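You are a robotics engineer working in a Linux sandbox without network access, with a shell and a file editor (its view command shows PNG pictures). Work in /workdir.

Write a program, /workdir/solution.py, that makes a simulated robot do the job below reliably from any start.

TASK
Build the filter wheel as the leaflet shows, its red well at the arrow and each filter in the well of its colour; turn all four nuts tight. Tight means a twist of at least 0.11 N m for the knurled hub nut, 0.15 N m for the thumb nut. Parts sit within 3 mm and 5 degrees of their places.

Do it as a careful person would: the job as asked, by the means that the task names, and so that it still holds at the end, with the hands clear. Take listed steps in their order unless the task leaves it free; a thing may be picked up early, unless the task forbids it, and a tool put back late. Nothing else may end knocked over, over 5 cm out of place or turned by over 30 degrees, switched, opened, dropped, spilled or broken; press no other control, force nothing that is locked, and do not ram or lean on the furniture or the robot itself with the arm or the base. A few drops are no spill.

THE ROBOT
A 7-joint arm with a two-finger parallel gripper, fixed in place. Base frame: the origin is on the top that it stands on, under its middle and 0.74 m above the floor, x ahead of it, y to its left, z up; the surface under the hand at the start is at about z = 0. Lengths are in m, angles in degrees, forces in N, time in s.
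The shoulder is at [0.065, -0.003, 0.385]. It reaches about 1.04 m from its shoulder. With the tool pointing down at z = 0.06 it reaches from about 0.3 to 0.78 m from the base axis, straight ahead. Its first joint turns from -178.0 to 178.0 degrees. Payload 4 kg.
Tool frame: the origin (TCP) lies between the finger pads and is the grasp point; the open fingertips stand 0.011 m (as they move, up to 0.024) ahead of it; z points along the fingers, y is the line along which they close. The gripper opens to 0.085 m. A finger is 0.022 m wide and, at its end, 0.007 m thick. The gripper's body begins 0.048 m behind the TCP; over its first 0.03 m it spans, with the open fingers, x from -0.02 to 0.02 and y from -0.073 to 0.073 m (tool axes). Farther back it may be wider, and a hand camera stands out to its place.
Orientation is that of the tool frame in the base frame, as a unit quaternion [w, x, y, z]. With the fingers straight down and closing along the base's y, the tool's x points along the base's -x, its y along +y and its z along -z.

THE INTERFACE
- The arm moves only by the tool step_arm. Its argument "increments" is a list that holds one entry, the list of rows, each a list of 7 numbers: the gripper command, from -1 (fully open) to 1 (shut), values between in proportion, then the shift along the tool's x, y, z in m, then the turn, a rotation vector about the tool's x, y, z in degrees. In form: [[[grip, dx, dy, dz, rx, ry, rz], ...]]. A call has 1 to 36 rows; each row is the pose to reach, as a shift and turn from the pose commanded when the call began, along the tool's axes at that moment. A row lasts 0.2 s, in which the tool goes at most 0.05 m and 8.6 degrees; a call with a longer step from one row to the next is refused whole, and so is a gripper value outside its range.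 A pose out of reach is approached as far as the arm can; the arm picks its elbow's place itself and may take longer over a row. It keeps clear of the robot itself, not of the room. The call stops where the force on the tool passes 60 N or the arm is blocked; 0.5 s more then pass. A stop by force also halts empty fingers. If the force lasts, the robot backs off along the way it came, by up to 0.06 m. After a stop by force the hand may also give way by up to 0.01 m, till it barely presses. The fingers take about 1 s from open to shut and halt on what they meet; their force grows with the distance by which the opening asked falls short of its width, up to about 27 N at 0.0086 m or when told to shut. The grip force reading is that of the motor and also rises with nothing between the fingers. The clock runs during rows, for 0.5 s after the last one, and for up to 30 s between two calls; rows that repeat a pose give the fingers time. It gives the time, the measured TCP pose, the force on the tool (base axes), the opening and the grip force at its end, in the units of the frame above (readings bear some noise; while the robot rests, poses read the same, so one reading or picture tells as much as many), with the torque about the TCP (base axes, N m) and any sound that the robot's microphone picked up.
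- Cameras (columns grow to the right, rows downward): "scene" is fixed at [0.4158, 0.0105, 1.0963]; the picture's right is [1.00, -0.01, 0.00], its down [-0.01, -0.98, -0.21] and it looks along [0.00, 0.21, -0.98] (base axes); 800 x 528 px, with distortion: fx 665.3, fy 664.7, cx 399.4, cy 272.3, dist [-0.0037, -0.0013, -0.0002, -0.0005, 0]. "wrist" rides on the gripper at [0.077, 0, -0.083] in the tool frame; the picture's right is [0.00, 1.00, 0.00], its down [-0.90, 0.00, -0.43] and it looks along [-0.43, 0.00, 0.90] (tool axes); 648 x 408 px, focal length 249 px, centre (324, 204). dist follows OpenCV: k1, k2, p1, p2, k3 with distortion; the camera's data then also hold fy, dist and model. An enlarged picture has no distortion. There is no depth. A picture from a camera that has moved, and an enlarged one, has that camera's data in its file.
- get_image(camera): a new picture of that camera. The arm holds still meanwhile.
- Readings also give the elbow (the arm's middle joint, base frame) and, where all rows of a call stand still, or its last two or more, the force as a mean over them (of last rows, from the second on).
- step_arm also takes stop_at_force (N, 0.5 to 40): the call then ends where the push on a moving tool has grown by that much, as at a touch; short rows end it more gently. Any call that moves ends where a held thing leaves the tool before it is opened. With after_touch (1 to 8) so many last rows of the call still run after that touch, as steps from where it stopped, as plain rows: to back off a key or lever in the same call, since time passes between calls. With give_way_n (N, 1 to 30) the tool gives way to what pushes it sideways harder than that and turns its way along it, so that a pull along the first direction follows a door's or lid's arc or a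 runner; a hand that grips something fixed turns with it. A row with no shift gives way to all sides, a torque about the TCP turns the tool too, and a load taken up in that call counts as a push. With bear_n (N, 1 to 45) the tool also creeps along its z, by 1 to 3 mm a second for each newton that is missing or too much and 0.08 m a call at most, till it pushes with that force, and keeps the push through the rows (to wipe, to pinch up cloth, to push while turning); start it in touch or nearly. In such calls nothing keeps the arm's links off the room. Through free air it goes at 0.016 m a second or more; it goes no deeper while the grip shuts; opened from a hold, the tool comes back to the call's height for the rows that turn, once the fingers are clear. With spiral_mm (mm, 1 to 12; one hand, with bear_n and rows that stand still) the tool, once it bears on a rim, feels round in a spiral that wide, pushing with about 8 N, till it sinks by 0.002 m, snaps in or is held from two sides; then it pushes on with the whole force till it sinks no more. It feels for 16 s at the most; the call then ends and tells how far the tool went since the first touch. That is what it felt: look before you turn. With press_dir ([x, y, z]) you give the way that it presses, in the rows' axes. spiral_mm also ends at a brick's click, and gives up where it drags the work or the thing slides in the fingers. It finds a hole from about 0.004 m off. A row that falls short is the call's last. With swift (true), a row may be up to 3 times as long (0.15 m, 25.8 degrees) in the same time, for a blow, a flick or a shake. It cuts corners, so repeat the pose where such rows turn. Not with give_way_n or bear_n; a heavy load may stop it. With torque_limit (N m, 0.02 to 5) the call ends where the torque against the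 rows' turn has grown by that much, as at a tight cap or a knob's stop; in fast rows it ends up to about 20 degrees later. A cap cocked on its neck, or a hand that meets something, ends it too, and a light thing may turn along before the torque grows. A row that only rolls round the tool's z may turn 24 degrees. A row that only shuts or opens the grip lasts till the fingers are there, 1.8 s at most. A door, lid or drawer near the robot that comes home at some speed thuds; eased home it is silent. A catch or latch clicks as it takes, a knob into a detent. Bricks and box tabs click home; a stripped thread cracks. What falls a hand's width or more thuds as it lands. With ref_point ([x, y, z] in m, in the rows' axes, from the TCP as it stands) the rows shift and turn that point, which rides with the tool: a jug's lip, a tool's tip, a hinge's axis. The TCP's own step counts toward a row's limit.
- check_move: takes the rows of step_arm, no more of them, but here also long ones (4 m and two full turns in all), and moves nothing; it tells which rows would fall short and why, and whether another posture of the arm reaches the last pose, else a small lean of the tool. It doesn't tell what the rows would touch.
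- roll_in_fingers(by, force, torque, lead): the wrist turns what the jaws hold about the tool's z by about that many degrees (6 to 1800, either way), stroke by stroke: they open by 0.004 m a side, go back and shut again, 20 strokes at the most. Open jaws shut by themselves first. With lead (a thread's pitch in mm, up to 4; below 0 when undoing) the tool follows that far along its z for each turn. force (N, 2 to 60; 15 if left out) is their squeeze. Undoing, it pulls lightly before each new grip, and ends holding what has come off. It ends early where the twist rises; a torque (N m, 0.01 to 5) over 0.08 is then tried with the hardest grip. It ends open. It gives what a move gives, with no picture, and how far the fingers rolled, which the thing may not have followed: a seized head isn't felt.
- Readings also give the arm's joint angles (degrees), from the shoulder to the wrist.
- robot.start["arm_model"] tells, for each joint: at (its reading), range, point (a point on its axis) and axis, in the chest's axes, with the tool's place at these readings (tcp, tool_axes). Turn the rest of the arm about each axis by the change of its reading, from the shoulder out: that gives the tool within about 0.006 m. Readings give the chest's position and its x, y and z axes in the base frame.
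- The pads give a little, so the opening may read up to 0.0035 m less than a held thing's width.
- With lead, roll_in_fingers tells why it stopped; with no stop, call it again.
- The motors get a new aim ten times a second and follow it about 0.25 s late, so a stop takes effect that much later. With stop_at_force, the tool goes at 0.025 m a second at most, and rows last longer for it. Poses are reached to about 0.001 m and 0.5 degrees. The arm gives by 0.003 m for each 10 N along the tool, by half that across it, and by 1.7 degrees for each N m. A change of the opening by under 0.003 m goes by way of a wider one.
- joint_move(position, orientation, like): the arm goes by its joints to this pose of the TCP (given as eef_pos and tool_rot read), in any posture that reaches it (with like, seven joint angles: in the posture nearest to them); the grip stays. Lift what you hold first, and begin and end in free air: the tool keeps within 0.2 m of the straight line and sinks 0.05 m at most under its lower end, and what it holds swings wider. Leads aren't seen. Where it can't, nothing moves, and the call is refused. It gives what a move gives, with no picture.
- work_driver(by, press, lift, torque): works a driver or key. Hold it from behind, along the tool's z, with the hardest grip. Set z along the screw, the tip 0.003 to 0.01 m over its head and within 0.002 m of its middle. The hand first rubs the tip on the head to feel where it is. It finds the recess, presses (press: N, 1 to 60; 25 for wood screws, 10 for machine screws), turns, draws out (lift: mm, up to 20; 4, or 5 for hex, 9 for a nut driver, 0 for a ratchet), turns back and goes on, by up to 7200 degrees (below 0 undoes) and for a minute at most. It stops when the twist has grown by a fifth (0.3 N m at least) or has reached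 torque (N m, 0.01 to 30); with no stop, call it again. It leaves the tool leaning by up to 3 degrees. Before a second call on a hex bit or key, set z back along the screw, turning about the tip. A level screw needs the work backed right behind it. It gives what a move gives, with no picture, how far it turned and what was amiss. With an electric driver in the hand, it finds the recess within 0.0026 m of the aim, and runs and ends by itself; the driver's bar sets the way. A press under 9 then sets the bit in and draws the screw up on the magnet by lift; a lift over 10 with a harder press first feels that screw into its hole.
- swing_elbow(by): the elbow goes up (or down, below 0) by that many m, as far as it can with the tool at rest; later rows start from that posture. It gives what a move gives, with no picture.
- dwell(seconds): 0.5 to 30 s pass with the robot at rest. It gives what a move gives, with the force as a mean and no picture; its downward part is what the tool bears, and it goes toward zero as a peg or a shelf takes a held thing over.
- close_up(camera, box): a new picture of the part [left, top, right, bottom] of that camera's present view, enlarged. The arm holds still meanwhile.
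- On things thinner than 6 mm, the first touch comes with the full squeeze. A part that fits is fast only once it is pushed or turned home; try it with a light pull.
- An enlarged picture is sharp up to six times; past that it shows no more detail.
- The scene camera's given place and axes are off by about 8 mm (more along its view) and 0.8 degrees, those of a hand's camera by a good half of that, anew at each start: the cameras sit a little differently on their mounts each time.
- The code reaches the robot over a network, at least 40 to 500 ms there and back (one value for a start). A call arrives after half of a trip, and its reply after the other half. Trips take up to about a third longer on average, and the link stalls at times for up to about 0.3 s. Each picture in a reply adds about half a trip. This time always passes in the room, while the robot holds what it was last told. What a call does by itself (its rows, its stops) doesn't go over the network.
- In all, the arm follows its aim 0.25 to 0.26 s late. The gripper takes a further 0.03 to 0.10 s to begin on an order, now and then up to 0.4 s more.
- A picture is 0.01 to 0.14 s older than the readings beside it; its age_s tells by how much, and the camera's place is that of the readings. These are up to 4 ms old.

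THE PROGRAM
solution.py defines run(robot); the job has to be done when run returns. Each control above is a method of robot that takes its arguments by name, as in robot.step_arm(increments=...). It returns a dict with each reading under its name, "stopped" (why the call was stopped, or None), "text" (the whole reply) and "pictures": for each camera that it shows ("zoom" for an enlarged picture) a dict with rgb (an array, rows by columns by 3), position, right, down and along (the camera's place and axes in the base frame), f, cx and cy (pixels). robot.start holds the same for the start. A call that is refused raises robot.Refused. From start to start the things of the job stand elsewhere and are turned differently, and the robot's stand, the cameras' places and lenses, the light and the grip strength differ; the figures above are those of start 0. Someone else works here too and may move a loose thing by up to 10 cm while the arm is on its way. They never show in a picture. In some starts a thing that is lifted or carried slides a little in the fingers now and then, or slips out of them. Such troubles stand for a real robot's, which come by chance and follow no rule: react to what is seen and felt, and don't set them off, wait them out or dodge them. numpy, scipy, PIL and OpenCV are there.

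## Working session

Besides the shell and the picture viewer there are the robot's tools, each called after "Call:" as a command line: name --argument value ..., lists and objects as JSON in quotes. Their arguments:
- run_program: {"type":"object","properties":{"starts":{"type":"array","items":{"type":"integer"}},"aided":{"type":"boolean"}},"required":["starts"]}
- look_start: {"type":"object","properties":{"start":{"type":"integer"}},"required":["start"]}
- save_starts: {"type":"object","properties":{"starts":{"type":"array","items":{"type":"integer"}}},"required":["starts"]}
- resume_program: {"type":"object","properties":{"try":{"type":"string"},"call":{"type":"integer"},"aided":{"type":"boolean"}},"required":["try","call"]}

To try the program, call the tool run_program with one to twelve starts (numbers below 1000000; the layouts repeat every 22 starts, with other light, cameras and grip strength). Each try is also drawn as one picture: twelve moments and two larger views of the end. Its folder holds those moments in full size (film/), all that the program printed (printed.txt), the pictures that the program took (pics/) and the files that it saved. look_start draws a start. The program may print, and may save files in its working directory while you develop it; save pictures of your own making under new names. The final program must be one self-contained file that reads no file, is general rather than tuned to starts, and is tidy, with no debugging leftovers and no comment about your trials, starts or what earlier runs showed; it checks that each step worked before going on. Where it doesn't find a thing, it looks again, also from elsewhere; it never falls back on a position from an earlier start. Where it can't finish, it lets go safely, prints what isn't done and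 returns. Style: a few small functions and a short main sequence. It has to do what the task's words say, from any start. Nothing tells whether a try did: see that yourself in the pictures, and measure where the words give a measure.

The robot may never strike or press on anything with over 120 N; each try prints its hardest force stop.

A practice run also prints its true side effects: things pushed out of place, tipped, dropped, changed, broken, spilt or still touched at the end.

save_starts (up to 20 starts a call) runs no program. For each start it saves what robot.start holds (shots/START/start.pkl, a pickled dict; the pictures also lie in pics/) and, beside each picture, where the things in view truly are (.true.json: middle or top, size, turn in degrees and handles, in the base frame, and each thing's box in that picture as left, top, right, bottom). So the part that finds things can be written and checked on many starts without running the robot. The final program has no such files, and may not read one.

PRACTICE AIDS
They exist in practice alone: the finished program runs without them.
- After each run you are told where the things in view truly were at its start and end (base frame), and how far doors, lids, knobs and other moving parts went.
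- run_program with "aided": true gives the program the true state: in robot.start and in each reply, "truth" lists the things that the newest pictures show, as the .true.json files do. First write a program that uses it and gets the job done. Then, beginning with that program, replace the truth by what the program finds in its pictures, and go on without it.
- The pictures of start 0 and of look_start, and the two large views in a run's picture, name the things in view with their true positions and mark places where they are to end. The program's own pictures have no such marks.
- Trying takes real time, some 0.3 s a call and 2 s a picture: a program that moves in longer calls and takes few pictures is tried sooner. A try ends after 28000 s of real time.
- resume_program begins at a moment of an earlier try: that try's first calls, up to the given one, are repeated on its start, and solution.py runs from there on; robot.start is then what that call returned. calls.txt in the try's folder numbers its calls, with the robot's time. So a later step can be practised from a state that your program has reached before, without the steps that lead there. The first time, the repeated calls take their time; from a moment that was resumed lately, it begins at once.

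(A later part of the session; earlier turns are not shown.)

Call:
run_program --starts '[324,325,326,327,328,329,330,331,332,333,334,335]'

```text
start 324: the program ran to its end; ended at 1486 s after 493 calls; force stops 0; side effects: none; picture: runs/039_start324/film.png
truly, at the start (base frame, m): wheel base middle [0.465, 0.296, 0.035], turned 1.0 degrees; bronze bush middle [0.479, 0.089, 0.006], turned -35.0 degrees; filter wheel middle [0.22, 0.347, 0.009], turned 121.0 degrees; filter cell middle [0.798, 0.345, 0.008], turned 94.0 degrees; filter cell middle [0.504, 0.453, 0.008], turned -46.0 degrees; filter cell middle [0.447, 0.147, 0.008], turned -54.0 degrees; filter cell middle [0.784, 0.242, 0.008], turned -15.0 degrees; filter cell middle [0.676, 0.199, 0.008], turned 171.0 degrees; filter cell middle [0.597, 0.156, 0.008], turned 34.0 degrees; clamp disc middle [0.026, 0.326, 0.007], turned 134.0 degrees; spacer sleeve middle [0.102, 0.379, 0.019], turned 33.0 degrees; spacer sleeve middle [0.112, 0.48, 0.019], turned -30.0 degrees; spacer sleeve middle [0.346, 0.447, 0.019], turned 151.0 degrees; wheel cover middle [0.675, 0.411, 0.009], turned 0.0 degrees; knurled hub nut middle [0.391, 0.147, 0.006], turned 91.0 degrees; thumb nut middle [0.656, 0.254, 0.007], turned 90.0 degrees
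truly, at the end (base frame, m): wheel base middle [0.464, 0.296, 0.035], turned 1.0 degrees; filter wheel middle [0.464, 0.295, 0.037], turned -1.0 degrees; filter cell middle [0.463, 0.251, 0.039], turned 129.0 degrees; filter cell middle [0.502, 0.272, 0.039], turned -122.0 degrees; filter cell middle [0.502, 0.317, 0.039], turned -46.0 degrees; filter cell middle [0.464, 0.338, 0.039], turned 56.0 degrees; filter cell middle [0.426, 0.318, 0.039], turned 122.0 degrees; filter cell middle [0.425, 0.273, 0.039], turned 50.0 degrees; clamp disc middle [0.464, 0.294, 0.053], turned 73.0 degrees; spacer sleeve middle [0.463, 0.373, 0.034], turned 12.0 degrees; spacer sleeve middle [0.54, 0.241, 0.034], turned -149.0 degrees; spacer sleeve middle [0.39, 0.239, 0.034], turned 131.0 degrees; wheel cover middle [0.464, 0.306, 0.062], turned 1.0 degrees; knurled hub nut middle [0.464, 0.295, 0.066], turned 103.0 degrees; thumb nut middle [0.463, 0.373, 0.064], turned 74.0 degrees; thumb nut middle [0.39, 0.239, 0.064], turned -19.0 degrees
The filter wheel is built.

start 325: the program ran to its end; ended at 1812 s after 591 calls; force stops 0; side effects: none; picture: runs/039_start325/film.png
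truly, at the start (base frame, m): wheel base middle [0.388, 0.211, 0.035], turned -101.0 degrees; bronze bush middle [0.318, 0.379, 0.006], turned -2.0 degrees; filter wheel middle [0.165, 0.323, 0.009], turned -2.0 degrees; filter cell middle [0.772, 0.412, 0.008], turned 107.0 degrees; filter cell middle [0.825, 0.194, 0.008], turned -75.0 degrees; filter cell middle [0.753, 0.226, 0.008], turned 153.0 degrees; filter cell middle [0.617, 0.174, 0.008], turned 139.0 degrees; filter cell middle [0.606, 0.02, 0.008], turned 10.0 degrees; filter cell middle [0.467, 0.366, 0.008], turned -165.0 degrees; clamp disc middle [-0.023, 0.306, 0.007], turned -47.0 degrees; spacer sleeve middle [0.245, 0.415, 0.019], turned -64.0 degrees; spacer sleeve middle [0.425, 0.433, 0.019], turned 37.0 degrees; spacer sleeve middle [0.044, 0.473, 0.019], turned -48.0 degrees; wheel cover middle [0.611, 0.364, 0.009], turned -4.0 degrees; knurled hub nut middle [0.069, 0.358, 0.006], turned 173.0 degrees; thumb nut middle [0.725, 0.157, 0.007], turned -180.0 degrees
truly, at the end (base frame, m): wheel base middle [0.388, 0.211, 0.035], turned -102.0 degrees; filter wheel middle [0.386, 0.211, 0.037], turned -103.0 degrees; filter cell middle [0.344, 0.221, 0.039], turned 66.0 degrees; filter cell middle [0.357, 0.179, 0.039], turned -32.0 degrees; filter cell middle [0.4, 0.169, 0.039], turned -118.0 degrees; filter cell middle [0.429, 0.201, 0.039], turned 54.0 degrees; filter cell middle [0.416, 0.243, 0.039], turned 54.0 degrees; filter cell middle [0.373, 0.252, 0.039], turned -101.0 degrees; clamp disc middle [0.387, 0.211, 0.053], turned -119.0 degrees; spacer sleeve middle [0.463, 0.195, 0.034], turned -141.0 degrees; spacer sleeve middle [0.348, 0.295, 0.034], turned 94.0 degrees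; spacer sleeve middle [0.317, 0.148, 0.034], turned -98.0 degrees; wheel cover middle [0.397, 0.209, 0.062], turned -102.0 degrees; knurled hub nut middle [0.386, 0.211, 0.066], turned 115.0 degrees; thumb nut middle [0.348, 0.295, 0.064], turned 167.0 degrees; thumb nut middle [0.318, 0.148, 0.064], turned 88.0 degrees
green cell: it is no longer where it was seen.
yellow cell: a move ended short (stopped in row 9: the held thing left the tool; the commanded pose is now the measured one).
blue cell: a move ended short (stopped in row 8: the held thing left the tool; the commanded pose is now the measured one).
The filter wheel is built.

start 326: the program ran to its end; ended at 1742 s after 575 calls; force stops 0; side effects: none; picture: runs/039_start326/film.png
truly, at the start (base frame, m): wheel base middle [0.435, -0.009, 0.035], turned -42.0 degrees; bronze bush middle [0.285, -0.111, 0.006], turned 53.0 degrees; filter wheel middle [0.231, 0.142, 0.009], turned -43.0 degrees; filter cell middle [0.313, -0.206, 0.008], turned 17.0 degrees; filter cell middle [0.77, -0.35, 0.008], turned -47.0 degrees; filter cell middle [0.686, -0.346, 0.008], turned -104.0 degrees; filter cell middle [0.397, -0.224, 0.008], turned 145.0 degrees; filter cell middle [0.373, -0.17, 0.008], turned -134.0 degrees; filter cell middle [0.584, -0.362, 0.008], turned 168.0 degrees; spacer sleeve middle [0.263, 0.042, 0.019], turned 180.0 degrees; spacer sleeve middle [0.55, 0.113, 0.019], turned 8.0 degrees; spacer sleeve middle [0.155, 0.353, 0.019], turned 69.0 degrees; wheel cover middle [0.697, -0.157, 0.009], turned -130.0 degrees; thumb nut middle [0.467, -0.18, 0.007], turned 54.0 degrees; thumb nut middle [0.586, -0.045, 0.007], turned 157.0 degrees; thumb nut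 middle [0.534, -0.249, 0.007], turned -13.0 degrees
truly, at the end (base frame, m): wheel base middle [0.434, -0.009, 0.035], turned -42.0 degrees; filter wheel middle [0.433, -0.01, 0.037], turned -42.0 degrees; filter cell middle [0.404, -0.042, 0.039], turned 105.0 degrees; filter cell middle [0.447, -0.051, 0.039], turned -92.0 degrees; filter cell middle [0.477, -0.018, 0.039], turned -88.0 degrees; filter cell middle [0.463, 0.023, 0.039], turned -134.0 degrees; filter cell middle [0.42, 0.033, 0.039], turned -177.0 degrees; filter cell middle [0.391, 0.0, 0.039], turned -170.0 degrees; clamp disc middle [0.433, -0.01, 0.053], turned -77.0 degrees; spacer sleeve middle [0.452, -0.1, 0.034], turned 35.0 degrees; spacer sleeve middle [0.341, 0.0, 0.034], turned 1.0 degrees; spacer sleeve middle [0.485, 0.048, 0.034], turned 42.0 degrees; wheel cover middle [0.441, -0.002, 0.062], turned -42.0 degrees; knurled hub nut middle [0.433, -0.01, 0.066], turned -56.0 degrees; thumb nut middle [0.486, 0.048, 0.064], turned 54.0 degrees; thumb nut middle [0.452, -0.101, 0.064], turned 128.0 degrees
wheel: a move ended short (stopped in row 1: the held thing left the tool; the commanded pose is now the measured one).
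hub nut: a move ended short (stopped in row 1: the held thing left the tool; the commanded pose is now the measured one).
The filter wheel is built.

start 327: the program ran to its end; ended at 1614 s after 559 calls; force stops 0; side effects: none; picture: runs/039_start327/film.png
truly, at the start (base frame, m): wheel base middle [0.387, 0.316, 0.035], turned 0.0 degrees; bronze bush middle [0.072, 0.447, 0.006], turned 135.0 degrees; filter wheel middle [0.178, 0.298, 0.009], turned 21.0 degrees; filter cell middle [0.635, 0.156, 0.008], turned 129.0 degrees; filter cell middle [0.672, 0.069, 0.008], turned -59.0 degrees; filter cell middle [0.474, 0.118, 0.008], turned 113.0 degrees; filter cell middle [0.898, 0.397, 0.008], turned -110.0 degrees; filter cell middle [0.747, 0.11, 0.008], turned -90.0 degrees; filter cell middle [0.644, 0.243, 0.008], turned -5.0 degrees; clamp disc middle [-0.018, 0.393, 0.007], turned 92.0 degrees; spacer sleeve middle [0.464, 0.455, 0.019], turned -145.0 degrees; spacer sleeve middle [0.239, 0.44, 0.019], turned -10.0 degrees; wheel cover middle [0.633, 0.378, 0.009], turned 2.0 degrees; knurled hub nut middle [0.189, 0.468, 0.006], turned -176.0 degrees; thumb nut middle [0.855, 0.202, 0.007], turned -86.0 degrees; thumb nut middle [0.763, 0.51, 0.007], turned -78.0 degrees
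truly, at the end (base frame, m): wheel base middle [0.387, 0.316, 0.035], turned 0.0 degrees; filter wheel middle [0.387, 0.314, 0.037], turned 0.0 degrees; filter cell middle [0.387, 0.27, 0.039], turned -154.0 degrees; filter cell middle [0.425, 0.293, 0.039], turned -94.0 degrees; filter cell middle [0.425, 0.336, 0.039], turned 127.0 degrees; filter cell middle [0.387, 0.359, 0.039], turned -44.0 degrees; filter cell middle [0.349, 0.337, 0.039], turned -129.0 degrees; filter cell middle [0.349, 0.292, 0.039], turned 3.0 degrees; clamp disc middle [0.387, 0.314, 0.053], turned 34.0 degrees; spacer sleeve middle [0.461, 0.26, 0.034], turned 120.0 degrees; spacer sleeve middle [0.312, 0.26, 0.034], turned -166.0 degrees; spacer sleeve middle [0.387, 0.393, 0.034], turned -22.0 degrees; wheel cover middle [0.386, 0.325, 0.062], turned 0.0 degrees; knurled hub nut middle [0.387, 0.314, 0.066], turned -137.0 degrees; thumb nut middle [0.387, 0.392, 0.064], turned -85.0 degrees; thumb nut middle [0.461, 0.259, 0.064], turned -113.0 degrees
bush: a move ended short (stopped in row 1: the held thing left the tool; the commanded pose is now the measured one).
wheel: it slid in the fingers.
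The filter wheel is built.

start 328: the program ran to its end; ended at 1094 s after 785 calls; force stops 0; side effects: none; picture: runs/039_start328/film.png
truly, at the start (base frame, m): wheel base middle [0.45, 0.291, 0.035], turned 0.0 degrees; bronze bush middle [0.653, 0.161, 0.006], turned 94.0 degrees; filter wheel middle [0.239, 0.348, 0.009], turned -152.0 degrees; filter cell middle [0.523, 0.122, 0.008], turned -86.0 degrees; filter cell middle [0.457, 0.423, 0.008], turned 172.0 degrees; filter cell middle [0.433, 0.137, 0.008], turned 102.0 degrees; filter cell middle [0.93, 0.38, 0.008], turned 100.0 degrees; filter cell middle [0.633, 0.226, 0.008], turned 124.0 degrees; filter cell middle [0.51, 0.448, 0.008], turned -14.0 degrees; clamp disc middle [0.066, 0.397, 0.007], turned 84.0 degrees; spacer sleeve middle [-0.033, 0.309, 0.019], turned 133.0 degrees; spacer sleeve middle [0.323, 0.469, 0.019], turned 128.0 degrees; spacer sleeve middle [0.245, 0.163, 0.019], turned 59.0 degrees; wheel cover middle [0.655, 0.406, 0.009], turned 3.0 degrees; knurled hub nut middle [0.391, 0.437, 0.006], turned 118.0 degrees; thumb nut middle [0.791, 0.378, 0.007], turned -7.0 degrees
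truly, at the end (base frame, m): wheel base middle [0.45, 0.291, 0.035], turned 0.0 degrees; filter wheel middle [0.45, 0.29, 0.037], turned 4.0 degrees; filter cell middle [0.453, 0.245, 0.039], turned -8.0 degrees; filter cell middle [0.489, 0.27, 0.039], turned 89.0 degrees; filter cell middle [0.487, 0.314, 0.039], turned 116.0 degrees; filter cell middle [0.412, 0.309, 0.039], turned 74.0 degrees; filter cell middle [0.414, 0.265, 0.039], turned -26.0 degrees; clamp disc middle [0.066, 0.397, 0.007], turned 84.0 degrees; spacer sleeve middle [-0.033, 0.309, 0.019], turned 133.0 degrees; spacer sleeve middle [0.323, 0.469, 0.019], turned 128.0 degrees; spacer sleeve middle [0.245, 0.163, 0.019], turned 59.0 degrees; wheel cover middle [0.655, 0.406, 0.009], turned 3.0 degrees; knurled hub nut middle [0.391, 0.437, 0.006], turned 118.0 degrees; thumb nut middle [0.791, 0.378, 0.007], turned -7.0 degrees; thumb nut middle [0.783, 0.17, 0.007], turned -80.0 degrees; thumb nut middle [0.774, 0.111, 0.007], turned -140.0 degrees
blue cell: a move ended short (stopped in row 11: the held thing left the tool; the commanded pose is now the measured one).
blue cell: the fingers missed it.
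blue cell: the fingers missed it.
blue cell: the arm finds no way to get there.
blue cell: the fingers missed it.
blue cell: the arm finds no way to get there.
blue cell: the arm finds no way to get there.
blue cell: the fingers missed it.
blue cell: the fingers missed it.
blue cell: the fingers missed it.
blue cell: the fingers missed it.
blue cell: the fingers missed it.
Stopped at the blue cell: it failed again and again. Not done: blue cell, disc, hub nut, spacer, spacer, spacer, cover, thumb nut, thumb nut, thumb nut

start 329: the program ran to its end; ended at 1454 s after 495 calls; force stops 0; side effects: none; picture: runs/039_start329/film.png
truly, at the start (base frame, m): wheel base middle [0.45, 0.241, 0.035], turned 0.0 degrees; bronze bush middle [0.275, 0.086, 0.006], turned -144.0 degrees; filter wheel middle [0.224, 0.254, 0.009], turned 3.0 degrees; filter cell middle [0.601, 0.184, 0.008], turned 73.0 degrees; filter cell middle [0.898, 0.173, 0.008], turned 176.0 degrees; filter cell middle [0.513, 0.394, 0.008], turned 177.0 degrees; filter cell middle [0.65, 0.155, 0.008], turned -89.0 degrees; filter cell middle [0.681, 0.018, 0.008], turned 113.0 degrees; filter cell middle [0.261, 0.15, 0.008], turned 56.0 degrees; clamp disc middle [0.057, 0.328, 0.007], turned -110.0 degrees; spacer sleeve middle [0.27, 0.382, 0.019], turned -127.0 degrees; spacer sleeve middle [0.319, 0.421, 0.019], turned 166.0 degrees; spacer sleeve middle [0.178, 0.394, 0.019], turned -123.0 degrees; wheel cover middle [0.675, 0.361, 0.009], turned 0.0 degrees; knurled hub nut middle [0.349, 0.085, 0.006], turned 55.0 degrees; thumb nut middle [0.898, 0.084, 0.007], turned -159.0 degrees
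truly, at the end (base frame, m): wheel base middle [0.45, 0.241, 0.035], turned 0.0 degrees; filter wheel middle [0.45, 0.239, 0.037], turned 1.0 degrees; filter cell middle [0.451, 0.196, 0.039], turned 150.0 degrees; filter cell middle [0.489, 0.218, 0.039], turned 134.0 degrees; filter cell middle [0.488, 0.261, 0.039], turned 168.0 degrees; filter cell middle [0.45, 0.283, 0.039], turned -12.0 degrees; filter cell middle [0.412, 0.261, 0.039], turned 82.0 degrees; filter cell middle [0.413, 0.217, 0.039], turned 50.0 degrees; clamp disc middle [0.451, 0.239, 0.053], turned -170.0 degrees; spacer sleeve middle [0.375, 0.185, 0.034], turned 129.0 degrees; spacer sleeve middle [0.525, 0.184, 0.034], turned 78.0 degrees; spacer sleeve middle [0.45, 0.317, 0.034], turned -113.0 degrees; wheel cover middle [0.45, 0.25, 0.062], turned 0.0 degrees; knurled hub nut middle [0.45, 0.239, 0.066], turned 70.0 degrees; thumb nut middle [0.45, 0.317, 0.064], turned -148.0 degrees; thumb nut middle [0.525, 0.185, 0.064], turned -97.0 degrees
red cell: it is no longer where it was seen.
The filter wheel is built.

start 330: the program ran to its end; ended at 1664 s after 558 calls; force stops 0; side effects: none; picture: runs/039_start330/film.png
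truly, at the start (base frame, m): wheel base middle [0.351, 0.292, 0.035], turned 0.0 degrees; bronze bush middle [0.396, 0.098, 0.006], turned 77.0 degrees; filter wheel middle [0.125, 0.329, 0.009], turned 4.0 degrees; filter cell middle [0.489, 0.107, 0.008], turned 105.0 degrees; filter cell middle [0.552, 0.216, 0.008], turned -50.0 degrees; filter cell middle [0.744, 0.238, 0.008], turned 36.0 degrees; filter cell middle [0.716, 0.291, 0.008], turned -67.0 degrees; filter cell middle [0.424, 0.148, 0.008], turned 88.0 degrees; filter cell middle [0.496, 0.182, 0.008], turned 69.0 degrees; clamp disc middle [-0.009, 0.285, 0.007], turned -31.0 degrees; spacer sleeve middle [0.05, 0.584, 0.019], turned -62.0 degrees; spacer sleeve middle [0.165, 0.235, 0.019], turned -149.0 degrees; spacer sleeve middle [0.024, 0.428, 0.019], turned 128.0 degrees; wheel cover middle [0.558, 0.407, 0.009], turned -4.0 degrees; knurled hub nut middle [0.318, 0.461, 0.006], turned -104.0 degrees; thumb nut middle [0.518, 0.279, 0.007], turned 18.0 degrees
truly, at the end (base frame, m): wheel base middle [0.35, 0.292, 0.035], turned 0.0 degrees; filter wheel middle [0.35, 0.29, 0.037], turned -1.0 degrees; filter cell middle [0.35, 0.247, 0.039], turned -179.0 degrees; filter cell middle [0.388, 0.268, 0.039], turned -105.0 degrees; filter cell middle [0.388, 0.312, 0.039], turned 45.0 degrees; filter cell middle [0.351, 0.334, 0.039], turned 0.0 degrees; filter cell middle [0.312, 0.313, 0.039], turned 31.0 degrees; filter cell middle [0.312, 0.269, 0.039], turned 76.0 degrees; clamp disc middle [0.35, 0.29, 0.053], turned -91.0 degrees; spacer sleeve middle [0.274, 0.236, 0.034], turned -97.0 degrees; spacer sleeve middle [0.424, 0.235, 0.034], turned 109.0 degrees; spacer sleeve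 middle [0.35, 0.368, 0.034], turned 114.0 degrees; wheel cover middle [0.35, 0.302, 0.062], turned 0.0 degrees; knurled hub nut middle [0.35, 0.29, 0.066], turned -105.0 degrees; thumb nut middle [0.351, 0.368, 0.064], turned 140.0 degrees; thumb nut middle [0.274, 0.236, 0.064], turned -151.0 degrees
wheel: a move ended short (stopped in row 7: the held thing left the tool; the commanded pose is now the measured one).
purple cell: it is no longer where it was seen.
thumb nut: a move ended short (stopped in row 1: the held thing left the tool; the commanded pose is now the measured one).
The filter wheel is built.

start 331: the program ran to its end; ended at 1699 s after 582 calls; force stops 0; side effects: none; picture: runs/039_start331/film.png
truly, at the start (base frame, m): wheel base middle [0.493, -0.075, 0.035], turned -46.0 degrees; bronze bush middle [0.511, 0.136, 0.006], turned 0.0 degrees; filter wheel middle [0.337, 0.085, 0.009], turned -5.0 degrees; filter cell middle [0.534, -0.467, 0.008], turned -128.0 degrees; filter cell middle [0.28, -0.151, 0.008], turned -100.0 degrees; filter cell middle [0.606, 0.023, 0.008], turned -89.0 degrees; filter cell middle [0.357, -0.237, 0.008], turned 10.0 degrees; filter cell middle [0.69, -0.419, 0.008], turned -178.0 degrees; filter cell middle [0.583, -0.256, 0.008], turned 48.0 degrees; clamp disc middle [0.335, 0.341, 0.007], turned -48.0 degrees; spacer sleeve middle [0.546, 0.079, 0.019], turned -124.0 degrees; spacer sleeve middle [0.364, -0.167, 0.019], turned -133.0 degrees; spacer sleeve middle [0.307, 0.22, 0.019], turned -69.0 degrees; wheel cover middle [0.725, -0.163, 0.009], turned -38.0 degrees; knurled hub nut middle [0.426, 0.18, 0.006], turned 160.0 degrees; thumb nut middle [0.883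, -0.322, 0.007], turned 67.0 degrees
truly, at the end (base frame, m): wheel base middle [0.493, -0.075, 0.035], turned -47.0 degrees; filter wheel middle [0.492, -0.076, 0.037], turned -46.0 degrees; filter cell middle [0.46, -0.106, 0.039], turned -39.0 degrees; filter cell middle [0.502, -0.119, 0.039], turned -132.0 degrees; filter cell middle [0.534, -0.088, 0.039], turned -106.0 degrees; filter cell middle [0.524, -0.045, 0.039], turned 93.0 degrees; filter cell middle [0.481, -0.033, 0.039], turned 133.0 degrees; filter cell middle [0.45, -0.064, 0.039], turned 57.0 degrees; clamp disc middle [0.492, -0.076, 0.053], turned -110.0 degrees; spacer sleeve middle [0.503, -0.168, 0.034], turned -126.0 degrees; spacer sleeve middle [0.549, -0.022, 0.034], turned -70.0 degrees; spacer sleeve middle [0.4, -0.059, 0.034], turned -168.0 degrees; wheel cover middle [0.5, -0.069, 0.062], turned -47.0 degrees; knurled hub nut middle [0.492, -0.076, 0.066], turned 120.0 degrees; thumb nut middle [0.503, -0.168, 0.064], turned 21.0 degrees; thumb nut middle [0.4, -0.059, 0.064], turned -83.0 degrees
bush: a move ended short (stopped in row 1: the held thing left the tool; the commanded pose is now the measured one).
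purple cell: a move ended short (stopped in row 8: the held thing left the tool; the commanded pose is now the measured one).
spacer: it slid in the fingers.
spacer: it slid in the fingers.
The filter wheel is built.

start 332: the program ran to its end; ended at 1798 s after 512 calls; force stops 0; side effects: none; picture: runs/039_start332/film.png
truly, at the start (base frame, m): wheel base middle [0.449, 0.003, 0.035], turned -46.0 degrees; bronze bush middle [0.14, 0.016, 0.006], turned 17.0 degrees; filter wheel middle [0.256, 0.174, 0.009], turned -122.0 degrees; filter cell middle [0.478, -0.203, 0.008], turned 19.0 degrees; filter cell middle [0.357, 0.115, 0.008], turned -117.0 degrees; filter cell middle [0.462, -0.336, 0.008], turned -18.0 degrees; filter cell middle [0.542, -0.237, 0.008], turned -141.0 degrees; filter cell middle [0.538, -0.357, 0.008], turned 156.0 degrees; filter cell middle [0.421, -0.181, 0.008], turned 168.0 degrees; clamp disc middle [0.095, 0.263, 0.007], turned -165.0 degrees; spacer sleeve middle [0.283, -0.141, 0.019], turned 161.0 degrees; spacer sleeve middle [0.533, 0.149, 0.019], turned 33.0 degrees; spacer sleeve middle [0.372, 0.31, 0.019], turned -95.0 degrees; wheel cover middle [0.663, -0.091, 0.009], turned -48.0 degrees; knurled hub nut middle [0.51, -0.146, 0.006], turned 23.0 degrees; thumb nut middle [0.657, -0.283, 0.007], turned 173.0 degrees
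truly, at the end (base frame, m): wheel base middle [0.449, 0.003, 0.035], turned -46.0 degrees; filter wheel middle [0.448, 0.002, 0.037], turned -44.0 degrees; filter cell middle [0.418, -0.029, 0.039], turned 92.0 degrees; filter cell middle [0.46, -0.04, 0.039], turned 147.0 degrees; filter cell middle [0.491, -0.009, 0.039], turned 8.0 degrees; filter cell middle [0.479, 0.033, 0.039], turned -70.0 degrees; filter cell middle [0.436, 0.045, 0.039], turned 118.0 degrees; filter cell middle [0.406, 0.013, 0.039], turned 179.0 degrees; clamp disc middle [0.449, 0.002, 0.053], turned 52.0 degrees; spacer sleeve middle [0.357, 0.017, 0.034], turned -168.0 degrees; spacer sleeve middle [0.462, -0.09, 0.034], turned -46.0 degrees; spacer sleeve middle [0.504, 0.057, 0.034], turned -113.0 degrees; wheel cover middle [0.456, 0.008, 0.062], turned -46.0 degrees; knurled hub nut middle [0.448, 0.002, 0.066], turned 40.0 degrees; thumb nut middle [0.462, -0.09, 0.064], turned 154.0 degrees; thumb nut middle [0.504, 0.056, 0.064], turned 113.0 degrees
The filter wheel is built.

start 333: the program ran to its end; ended at 1632 s after 565 calls; force stops 0; side effects: none; picture: runs/039_start333/film.png
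truly, at the start (base frame, m): wheel base middle [0.425, 0.283, 0.035], turned 91.0 degrees; bronze bush middle [0.274, 0.405, 0.006], turned -8.0 degrees; filter wheel middle [0.198, 0.264, 0.009], turned -3.0 degrees; filter cell middle [0.603, 0.457, 0.008], turned 5.0 degrees; filter cell middle [0.713, 0.109, 0.008], turned -16.0 degrees; filter cell middle [0.472, 0.103, 0.008], turned -92.0 degrees; filter cell middle [0.858, 0.236, 0.008], turned -57.0 degrees; filter cell middle [0.584, 0.386, 0.008], turned -156.0 degrees; filter cell middle [0.531, 0.029, 0.008], turned -98.0 degrees; clamp disc middle [0.006, 0.408, 0.007], turned 87.0 degrees; spacer sleeve middle [0.37, 0.142, 0.019], turned -104.0 degrees; spacer sleeve middle [0.088, 0.326, 0.019], turned 123.0 degrees; spacer sleeve middle [0.516, 0.407, 0.019], turned 143.0 degrees; wheel cover middle [0.859, 0.385, 0.009], turned 163.0 degrees; knurled hub nut middle [0.536, 0.09, 0.006], turned -123.0 degrees; thumb nut middle [0.704, -0.008, 0.007], turned -83.0 degrees
truly, at the end (base frame, m): wheel base middle [0.424, 0.284, 0.035], turned 91.0 degrees; filter wheel middle [0.426, 0.284, 0.037], turned 91.0 degrees; filter cell middle [0.47, 0.285, 0.039], turned -34.0 degrees; filter cell middle [0.447, 0.322, 0.039], turned 33.0 degrees; filter cell middle [0.404, 0.321, 0.039], turned 20.0 degrees; filter cell middle [0.382, 0.283, 0.039], turned -72.0 degrees; filter cell middle [0.405, 0.246, 0.039], turned -129.0 degrees; filter cell middle [0.449, 0.247, 0.039], turned -160.0 degrees; clamp disc middle [0.425, 0.284, 0.053], turned 27.0 degrees; spacer sleeve middle [0.483, 0.21, 0.034], turned 179.0 degrees; spacer sleeve middle [0.348, 0.282, 0.034], turned 38.0 degrees; spacer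 sleeve middle [0.479, 0.36, 0.034], turned 118.0 degrees; wheel cover middle [0.415, 0.284, 0.062], turned 91.0 degrees; knurled hub nut middle [0.426, 0.284, 0.066], turned -96.0 degrees; thumb nut middle [0.482, 0.21, 0.064], turned -92.0 degrees; thumb nut middle [0.348, 0.282, 0.064], turned 151.0 degrees
green cell: it slid in the fingers.
purple cell: it slid in the fingers.
thumb nut: a move ended short (stopped in row 7: the held thing left the tool; the commanded pose is now the measured one).
The filter wheel is built.

start 334: the program ran to its end; ended at 1468 s after 486 calls; force stops 0; side effects: none; picture: runs/039_start334/film.png
truly, at the start (base frame, m): wheel base middle [0.45, 0.291, 0.035], turned 0.0 degrees; bronze bush middle [0.438, 0.109, 0.006], turned 155.0 degrees; filter wheel middle [0.234, 0.352, 0.009], turned 3.0 degrees; filter cell middle [0.423, 0.451, 0.008], turned 11.0 degrees; filter cell middle [0.56, 0.131, 0.008], turned 98.0 degrees; filter cell middle [0.713, 0.205, 0.008], turned 175.0 degrees; filter cell middle [0.767, 0.076, 0.008], turned 123.0 degrees; filter cell middle [0.848, 0.44, 0.008], turned 61.0 degrees; filter cell middle [0.607, 0.247, 0.008], turned -31.0 degrees; clamp disc middle [0.095, 0.297, 0.007], turned 160.0 degrees; spacer sleeve middle [0.478, 0.444, 0.019], turned -115.0 degrees; spacer sleeve middle [0.235, 0.452, 0.019], turned -94.0 degrees; spacer sleeve middle [0.357, 0.107, 0.019], turned 22.0 degrees; wheel cover middle [0.668, 0.389, 0.009], turned -8.0 degrees; knurled hub nut middle [0.365, 0.151, 0.006], turned 58.0 degrees; thumb nut middle [0.882, 0.282, 0.007], turned 168.0 degrees
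truly, at the end (base frame, m): wheel base middle [0.45, 0.292, 0.035], turned 0.0 degrees; filter wheel middle [0.45, 0.29, 0.037], turned 0.0 degrees; filter cell middle [0.451, 0.246, 0.039], turned 59.0 degrees; filter cell middle [0.489, 0.268, 0.039], turned 53.0 degrees; filter cell middle [0.489, 0.312, 0.039], turned -172.0 degrees; filter cell middle [0.45, 0.334, 0.039], turned -154.0 degrees; filter cell middle [0.413, 0.312, 0.039], turned 3.0 degrees; filter cell middle [0.412, 0.267, 0.039], turned -25.0 degrees; clamp disc middle [0.45, 0.291, 0.053], turned 108.0 degrees; spacer sleeve middle [0.45, 0.368, 0.034], turned -112.0 degrees; spacer sleeve middle [0.525, 0.235, 0.034], turned 166.0 degrees; spacer sleeve middle [0.375, 0.235, 0.034], turned -29.0 degrees; wheel cover middle [0.449, 0.301, 0.062], turned 0.0 degrees; knurled hub nut middle [0.45, 0.29, 0.066], turned 15.0 degrees; thumb nut middle [0.525, 0.235, 0.064], turned 149.0 degrees; thumb nut middle [0.45, 0.368, 0.064], turned -103.0 degrees
The filter wheel is built.

start 335: the program ran to its end; ended at 1502 s after 483 calls; force stops 0; side effects: none; picture: runs/039_start335/film.png
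truly, at the start (base frame, m): wheel base middle [0.31, 0.29, 0.035], turned 5.0 degrees; bronze bush middle [-0.065, 0.424, 0.006], turned 92.0 degrees; filter wheel middle [0.077, 0.303, 0.009], turned 59.0 degrees; filter cell middle [0.329, 0.465, 0.008], turned -163.0 degrees; filter cell middle [0.662, 0.36, 0.008], turned 144.0 degrees; filter cell middle [0.474, 0.25, 0.008], turned 57.0 degrees; filter cell middle [0.493, 0.066, 0.008], turned -104.0 degrees; filter cell middle [0.158, 0.173, 0.008], turned -173.0 degrees; filter cell middle [0.54, 0.137, 0.008], turned -151.0 degrees; clamp disc middle [-0.076, 0.329, 0.007], turned 4.0 degrees; spacer sleeve middle [0.288, 0.058, 0.019], turned 136.0 degrees; spacer sleeve middle [0.392, 0.46, 0.019], turned 135.0 degrees; spacer sleeve middle [0.103, 0.436, 0.019], turned 28.0 degrees; wheel cover middle [0.525, 0.411, 0.009], turned 0.0 degrees; knurled hub nut middle [0.006, 0.434, 0.006], turned -48.0 degrees; thumb nut middle [0.37, 0.079, 0.007], turned 129.0 degrees
truly, at the end (base frame, m): wheel base middle [0.309, 0.289, 0.035], turned 4.0 degrees; filter wheel middle [0.309, 0.287, 0.037], turned 3.0 degrees; filter cell middle [0.312, 0.243, 0.039], turned -111.0 degrees; filter cell middle [0.348, 0.267, 0.039], turned 87.0 degrees; filter cell middle [0.346, 0.311, 0.039], turned 61.0 degrees; filter cell middle [0.306, 0.33, 0.039], turned -27.0 degrees; filter cell middle [0.269, 0.307, 0.039], turned 141.0 degrees; filter cell middle [0.272, 0.263, 0.039], turned -133.0 degrees; clamp disc middle [0.308, 0.287, 0.053], turned -59.0 degrees; spacer sleeve middle [0.238, 0.227, 0.034], turned 153.0 degrees; spacer sleeve middle [0.388, 0.238, 0.034], turned -8.0 degrees; spacer sleeve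 middle [0.303, 0.365, 0.034], turned 9.0 degrees; wheel cover middle [0.307, 0.298, 0.062], turned 4.0 degrees; knurled hub nut middle [0.309, 0.287, 0.066], turned -100.0 degrees; thumb nut middle [0.238, 0.227, 0.064], turned 132.0 degrees; thumb nut middle [0.303, 0.365, 0.064], turned 134.0 degrees
blue cell: it is no longer where it was seen.
The filter wheel is built.
```

```bash
cd /workdir && cp solution.py old/solution_run039.py && cp -r src old/src_run039 && ls runs/039_start328 && ls runs/039_start328/pics | wc -l && ls runs/039_start328/pics | head -5 && cat pv2.py && grep -n "left the tool" runs/039_start328/calls.txt | head; sed -n 1,5p runs/039_start328/calls.txt
```

```text
calls.txt
film
film.png
pics
printed.txt
solution.py
350
000_scene.json
000_scene.png
000_wrist.json
000_wrist.png
004_zoom.json
import sys,glob
from PIL import Image,ImageDraw
cols=int(sys.argv[1]); W=int(sys.argv[2]); H=W*408//648
sel=[]
for a in sys.argv[3:]:
    d,idx=a.split(':')
    F=sorted(glob.glob(f'/workdir/runs/*{d}/pics/*_zoom.png')) if '_' not in d else sorted(glob.glob(f'/workdir/runs/{d}/pics/*_zoom.png'))
    for t in idx.split(','):
        r=range(int(t.split('-')[0]),int(t.split('-')[1])+1) if '-' in t[1:] else [int(t)]
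        sel+=[(d,n,F[n]) for n in r if n<len(F)]
im=Image.new('RGB',(W*cols,H*((len(sel)+cols-1)//cols)))
for i,(d,n,f) in enumerate(sel):
    p=Image.open(f).convert('RGB').resize((W,H),Image.LANCZOS); ImageDraw.Draw(p).text((3,3),f'{d[-3:]} {n}',fill=(255,0,255),font_size=16); im.paste(p,((i%cols)*W,(i//cols)*H))
im.save('/workdir/v/a.png')
1 5.7 s step_arm
2 9.5 s step_arm
3 9.6 s close_up
4 12.4 s close_up
5 13.2 s close_up
```

View /workdir/runs/039_start328/film.png

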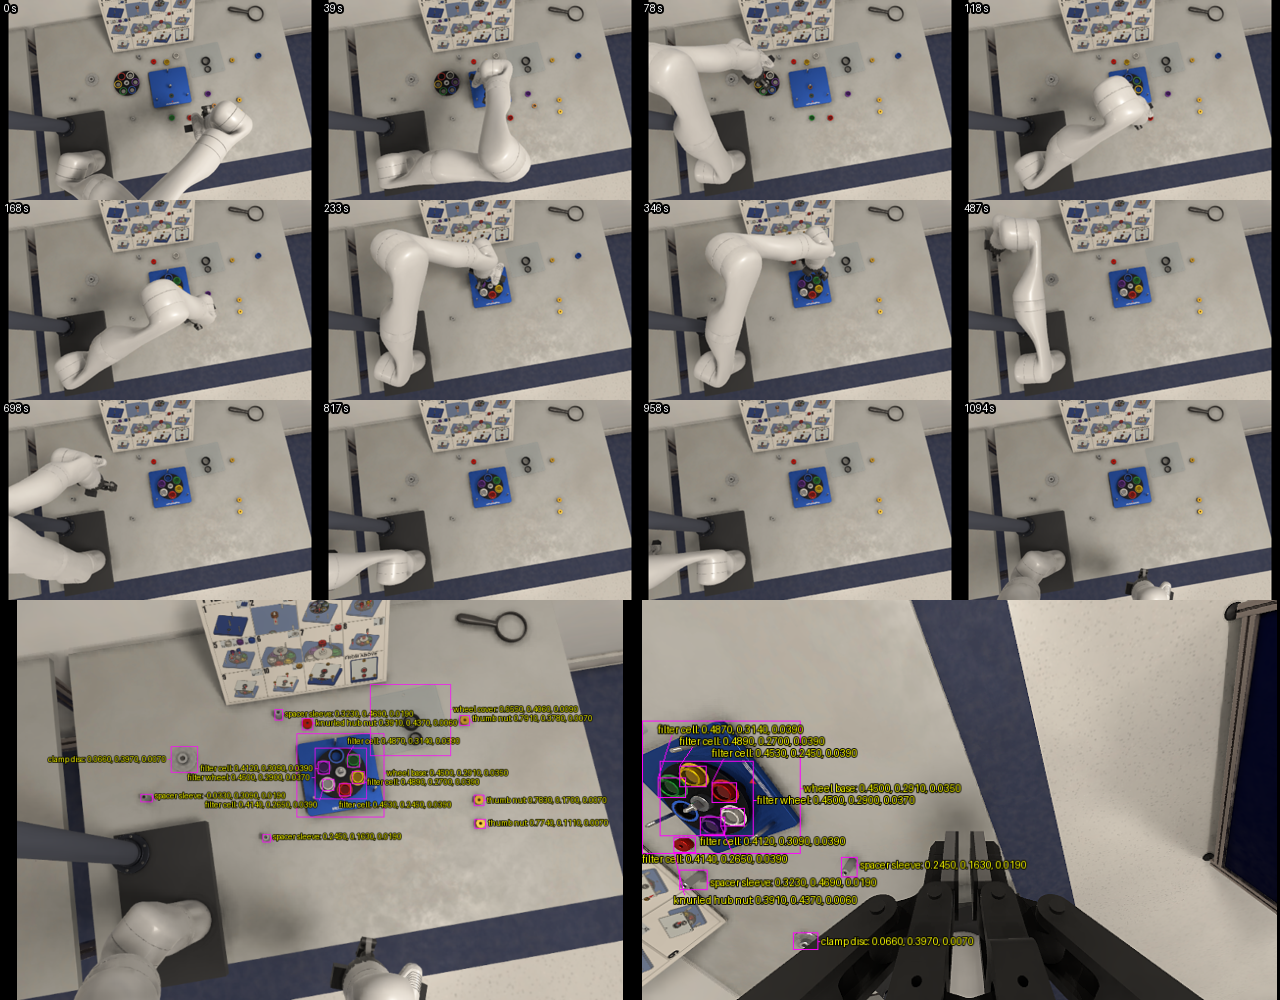

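```bash
cd /workdir && ls runs/039_start328/pics/*_zoom.png | wc -l && ls runs/039_start328/pics/*_zoom.png | sed 's/.*\///; s/_zoom.png//' | tr '\n' ' ' && python3 pv2.py 6 270 039_start328:54-101
```

```text
173
004 005 007 008 009 010 011 012 014 015 019 022 026 031 035 038 039 043 046 050 052 061 065 066 069 073 077 079 088 092 093 096 101 104 107 113 116 117 121 124 128 130 137 140 141 145 149 152 155 161 165 166 169 172 176 178 183 187 188 191 195 198 200 206 209 210 213 225 226 229 234 242 245 247 251 256 260 264 268 271 274 279 281 282 283 284 285 287 288 289 290 293 296 301 305 308 311 315 319 322 325 328 331 335 339 343 347 348 361 365 370 373 377 381 386 387 432 435 439 442 446 449 455 458 462 465 467 468 469 470 471 472 473 474 475 479 482 486 490 491 502 507 511 514 518 519 563 570 571 583 588 592 596 600 604 628 629 634 635 676 679 763 766 767 781 789 790 805 806 815 816 833 834 
```

View /workdir/v/a.png

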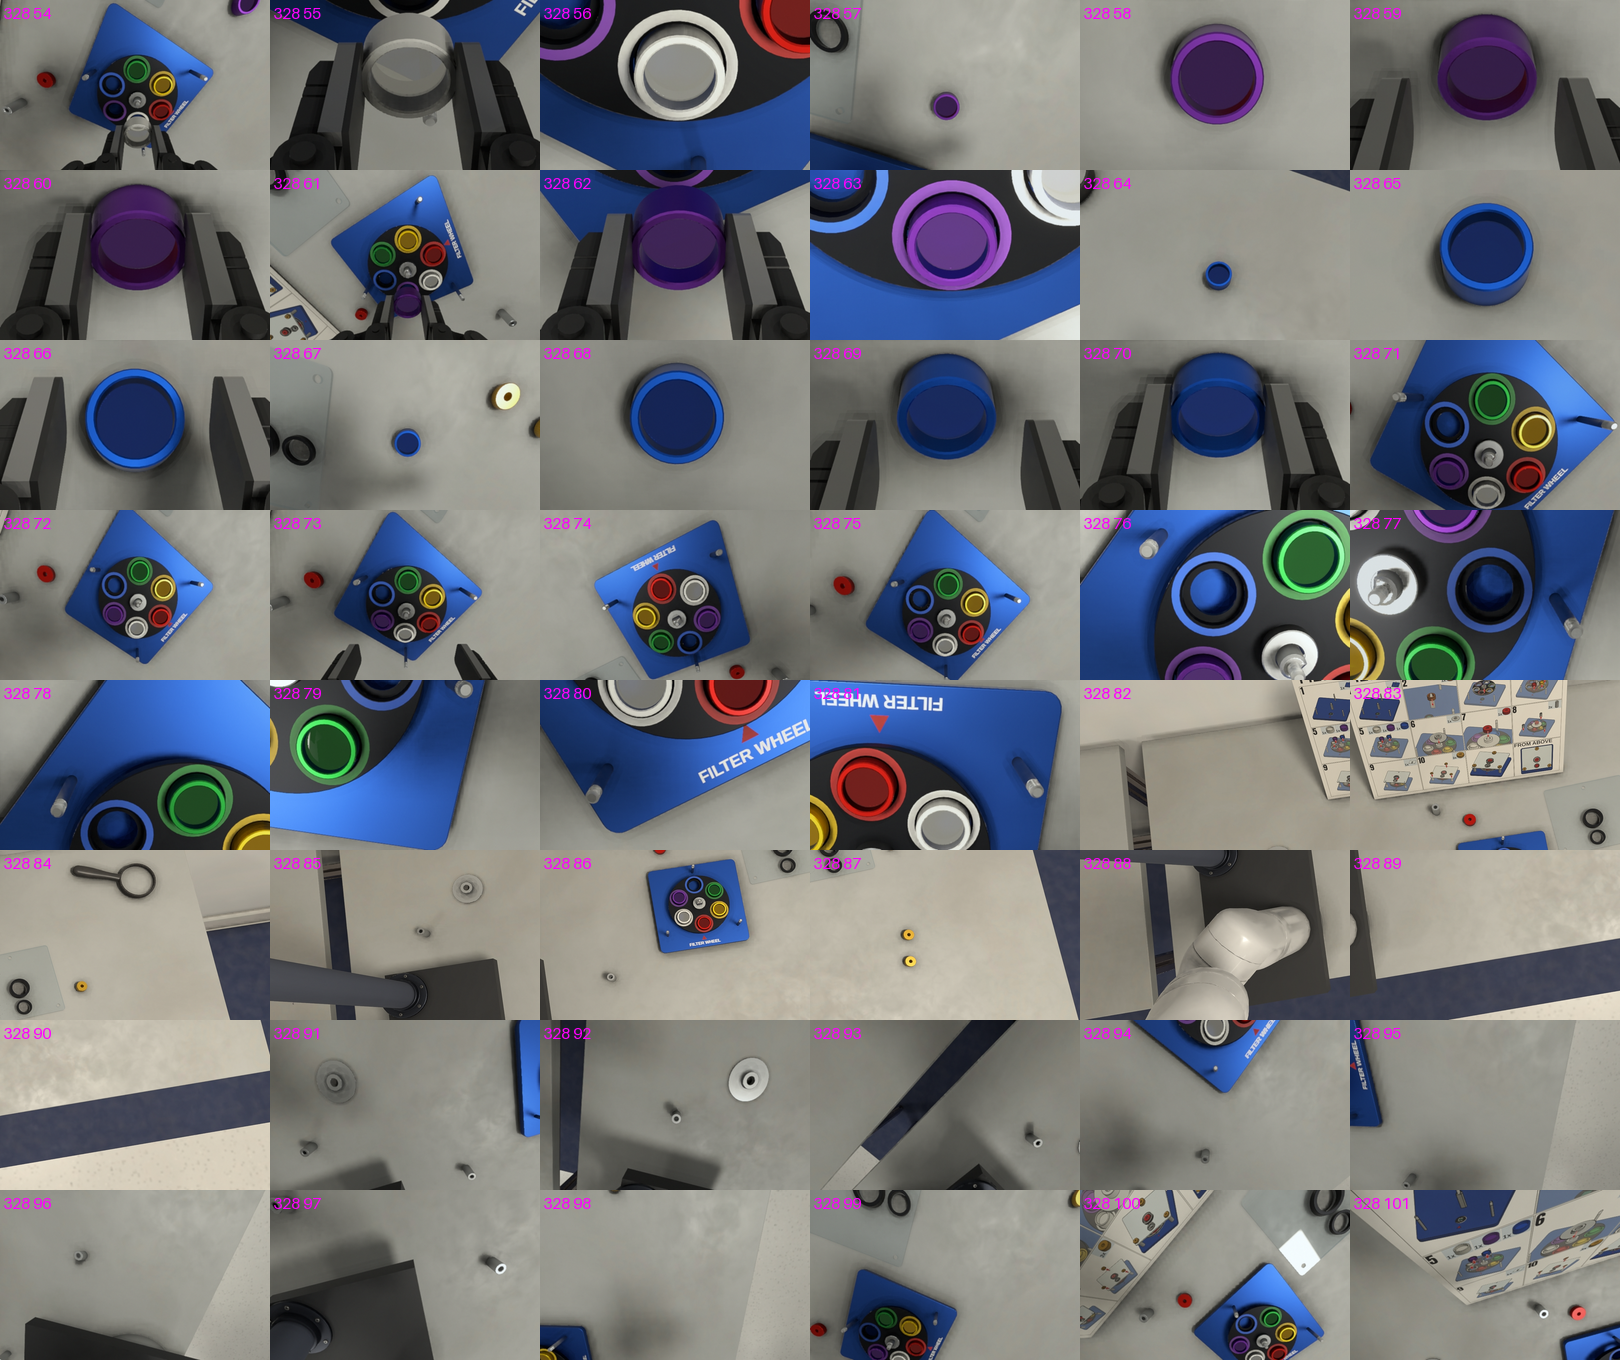

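```bash
cd /workdir && python3 pv2.py 8 200 039_start328:102-172; ls runs/039_start328/film; cat runs/039_start328/printed.txt | tail -3; sed -n 225,250p runs/039_start328/calls.txt
```

```text
00_0s.png
01_39s.png
02_78s.png
03_118s.png
04_168s.png
05_233s.png
06_346s.png
07_487s.png
08_698s.png
09_817s.png
10_958s.png
11_1094s.png
blue cell: the fingers missed it.
blue cell: the fingers missed it.
Stopped at the blue cell: it failed again and again. Not done: blue cell, disc, hub nut, spacer, spacer, spacer, cover, thumb nut, thumb nut, thumb nut
225 326.6 s close_up
226 327.0 s check_move
227 332.0 s step_arm
228 334.0 s swing_elbow
229 334.1 s close_up
230 341.3 s check_move
231 346.3 s step_arm
232 346.4 s close_up
233 346.7 s check_move
234 351.8 s step_arm
235 351.9 s close_up
236 359.8 s check_move
237 364.0 s step_arm
238 364.1 s close_up
239 364.4 s check_move
240 369.4 s step_arm
241 371.5 s swing_elbow
242 371.6 s close_up
243 382.2 s step_arm
244 382.3 s close_up
245 383.1 s close_up
246 384.2 s close_up
247 386.9 s close_up
248 389.1 s close_up
249 390.0 s close_up
250 392.6 s close_up
```

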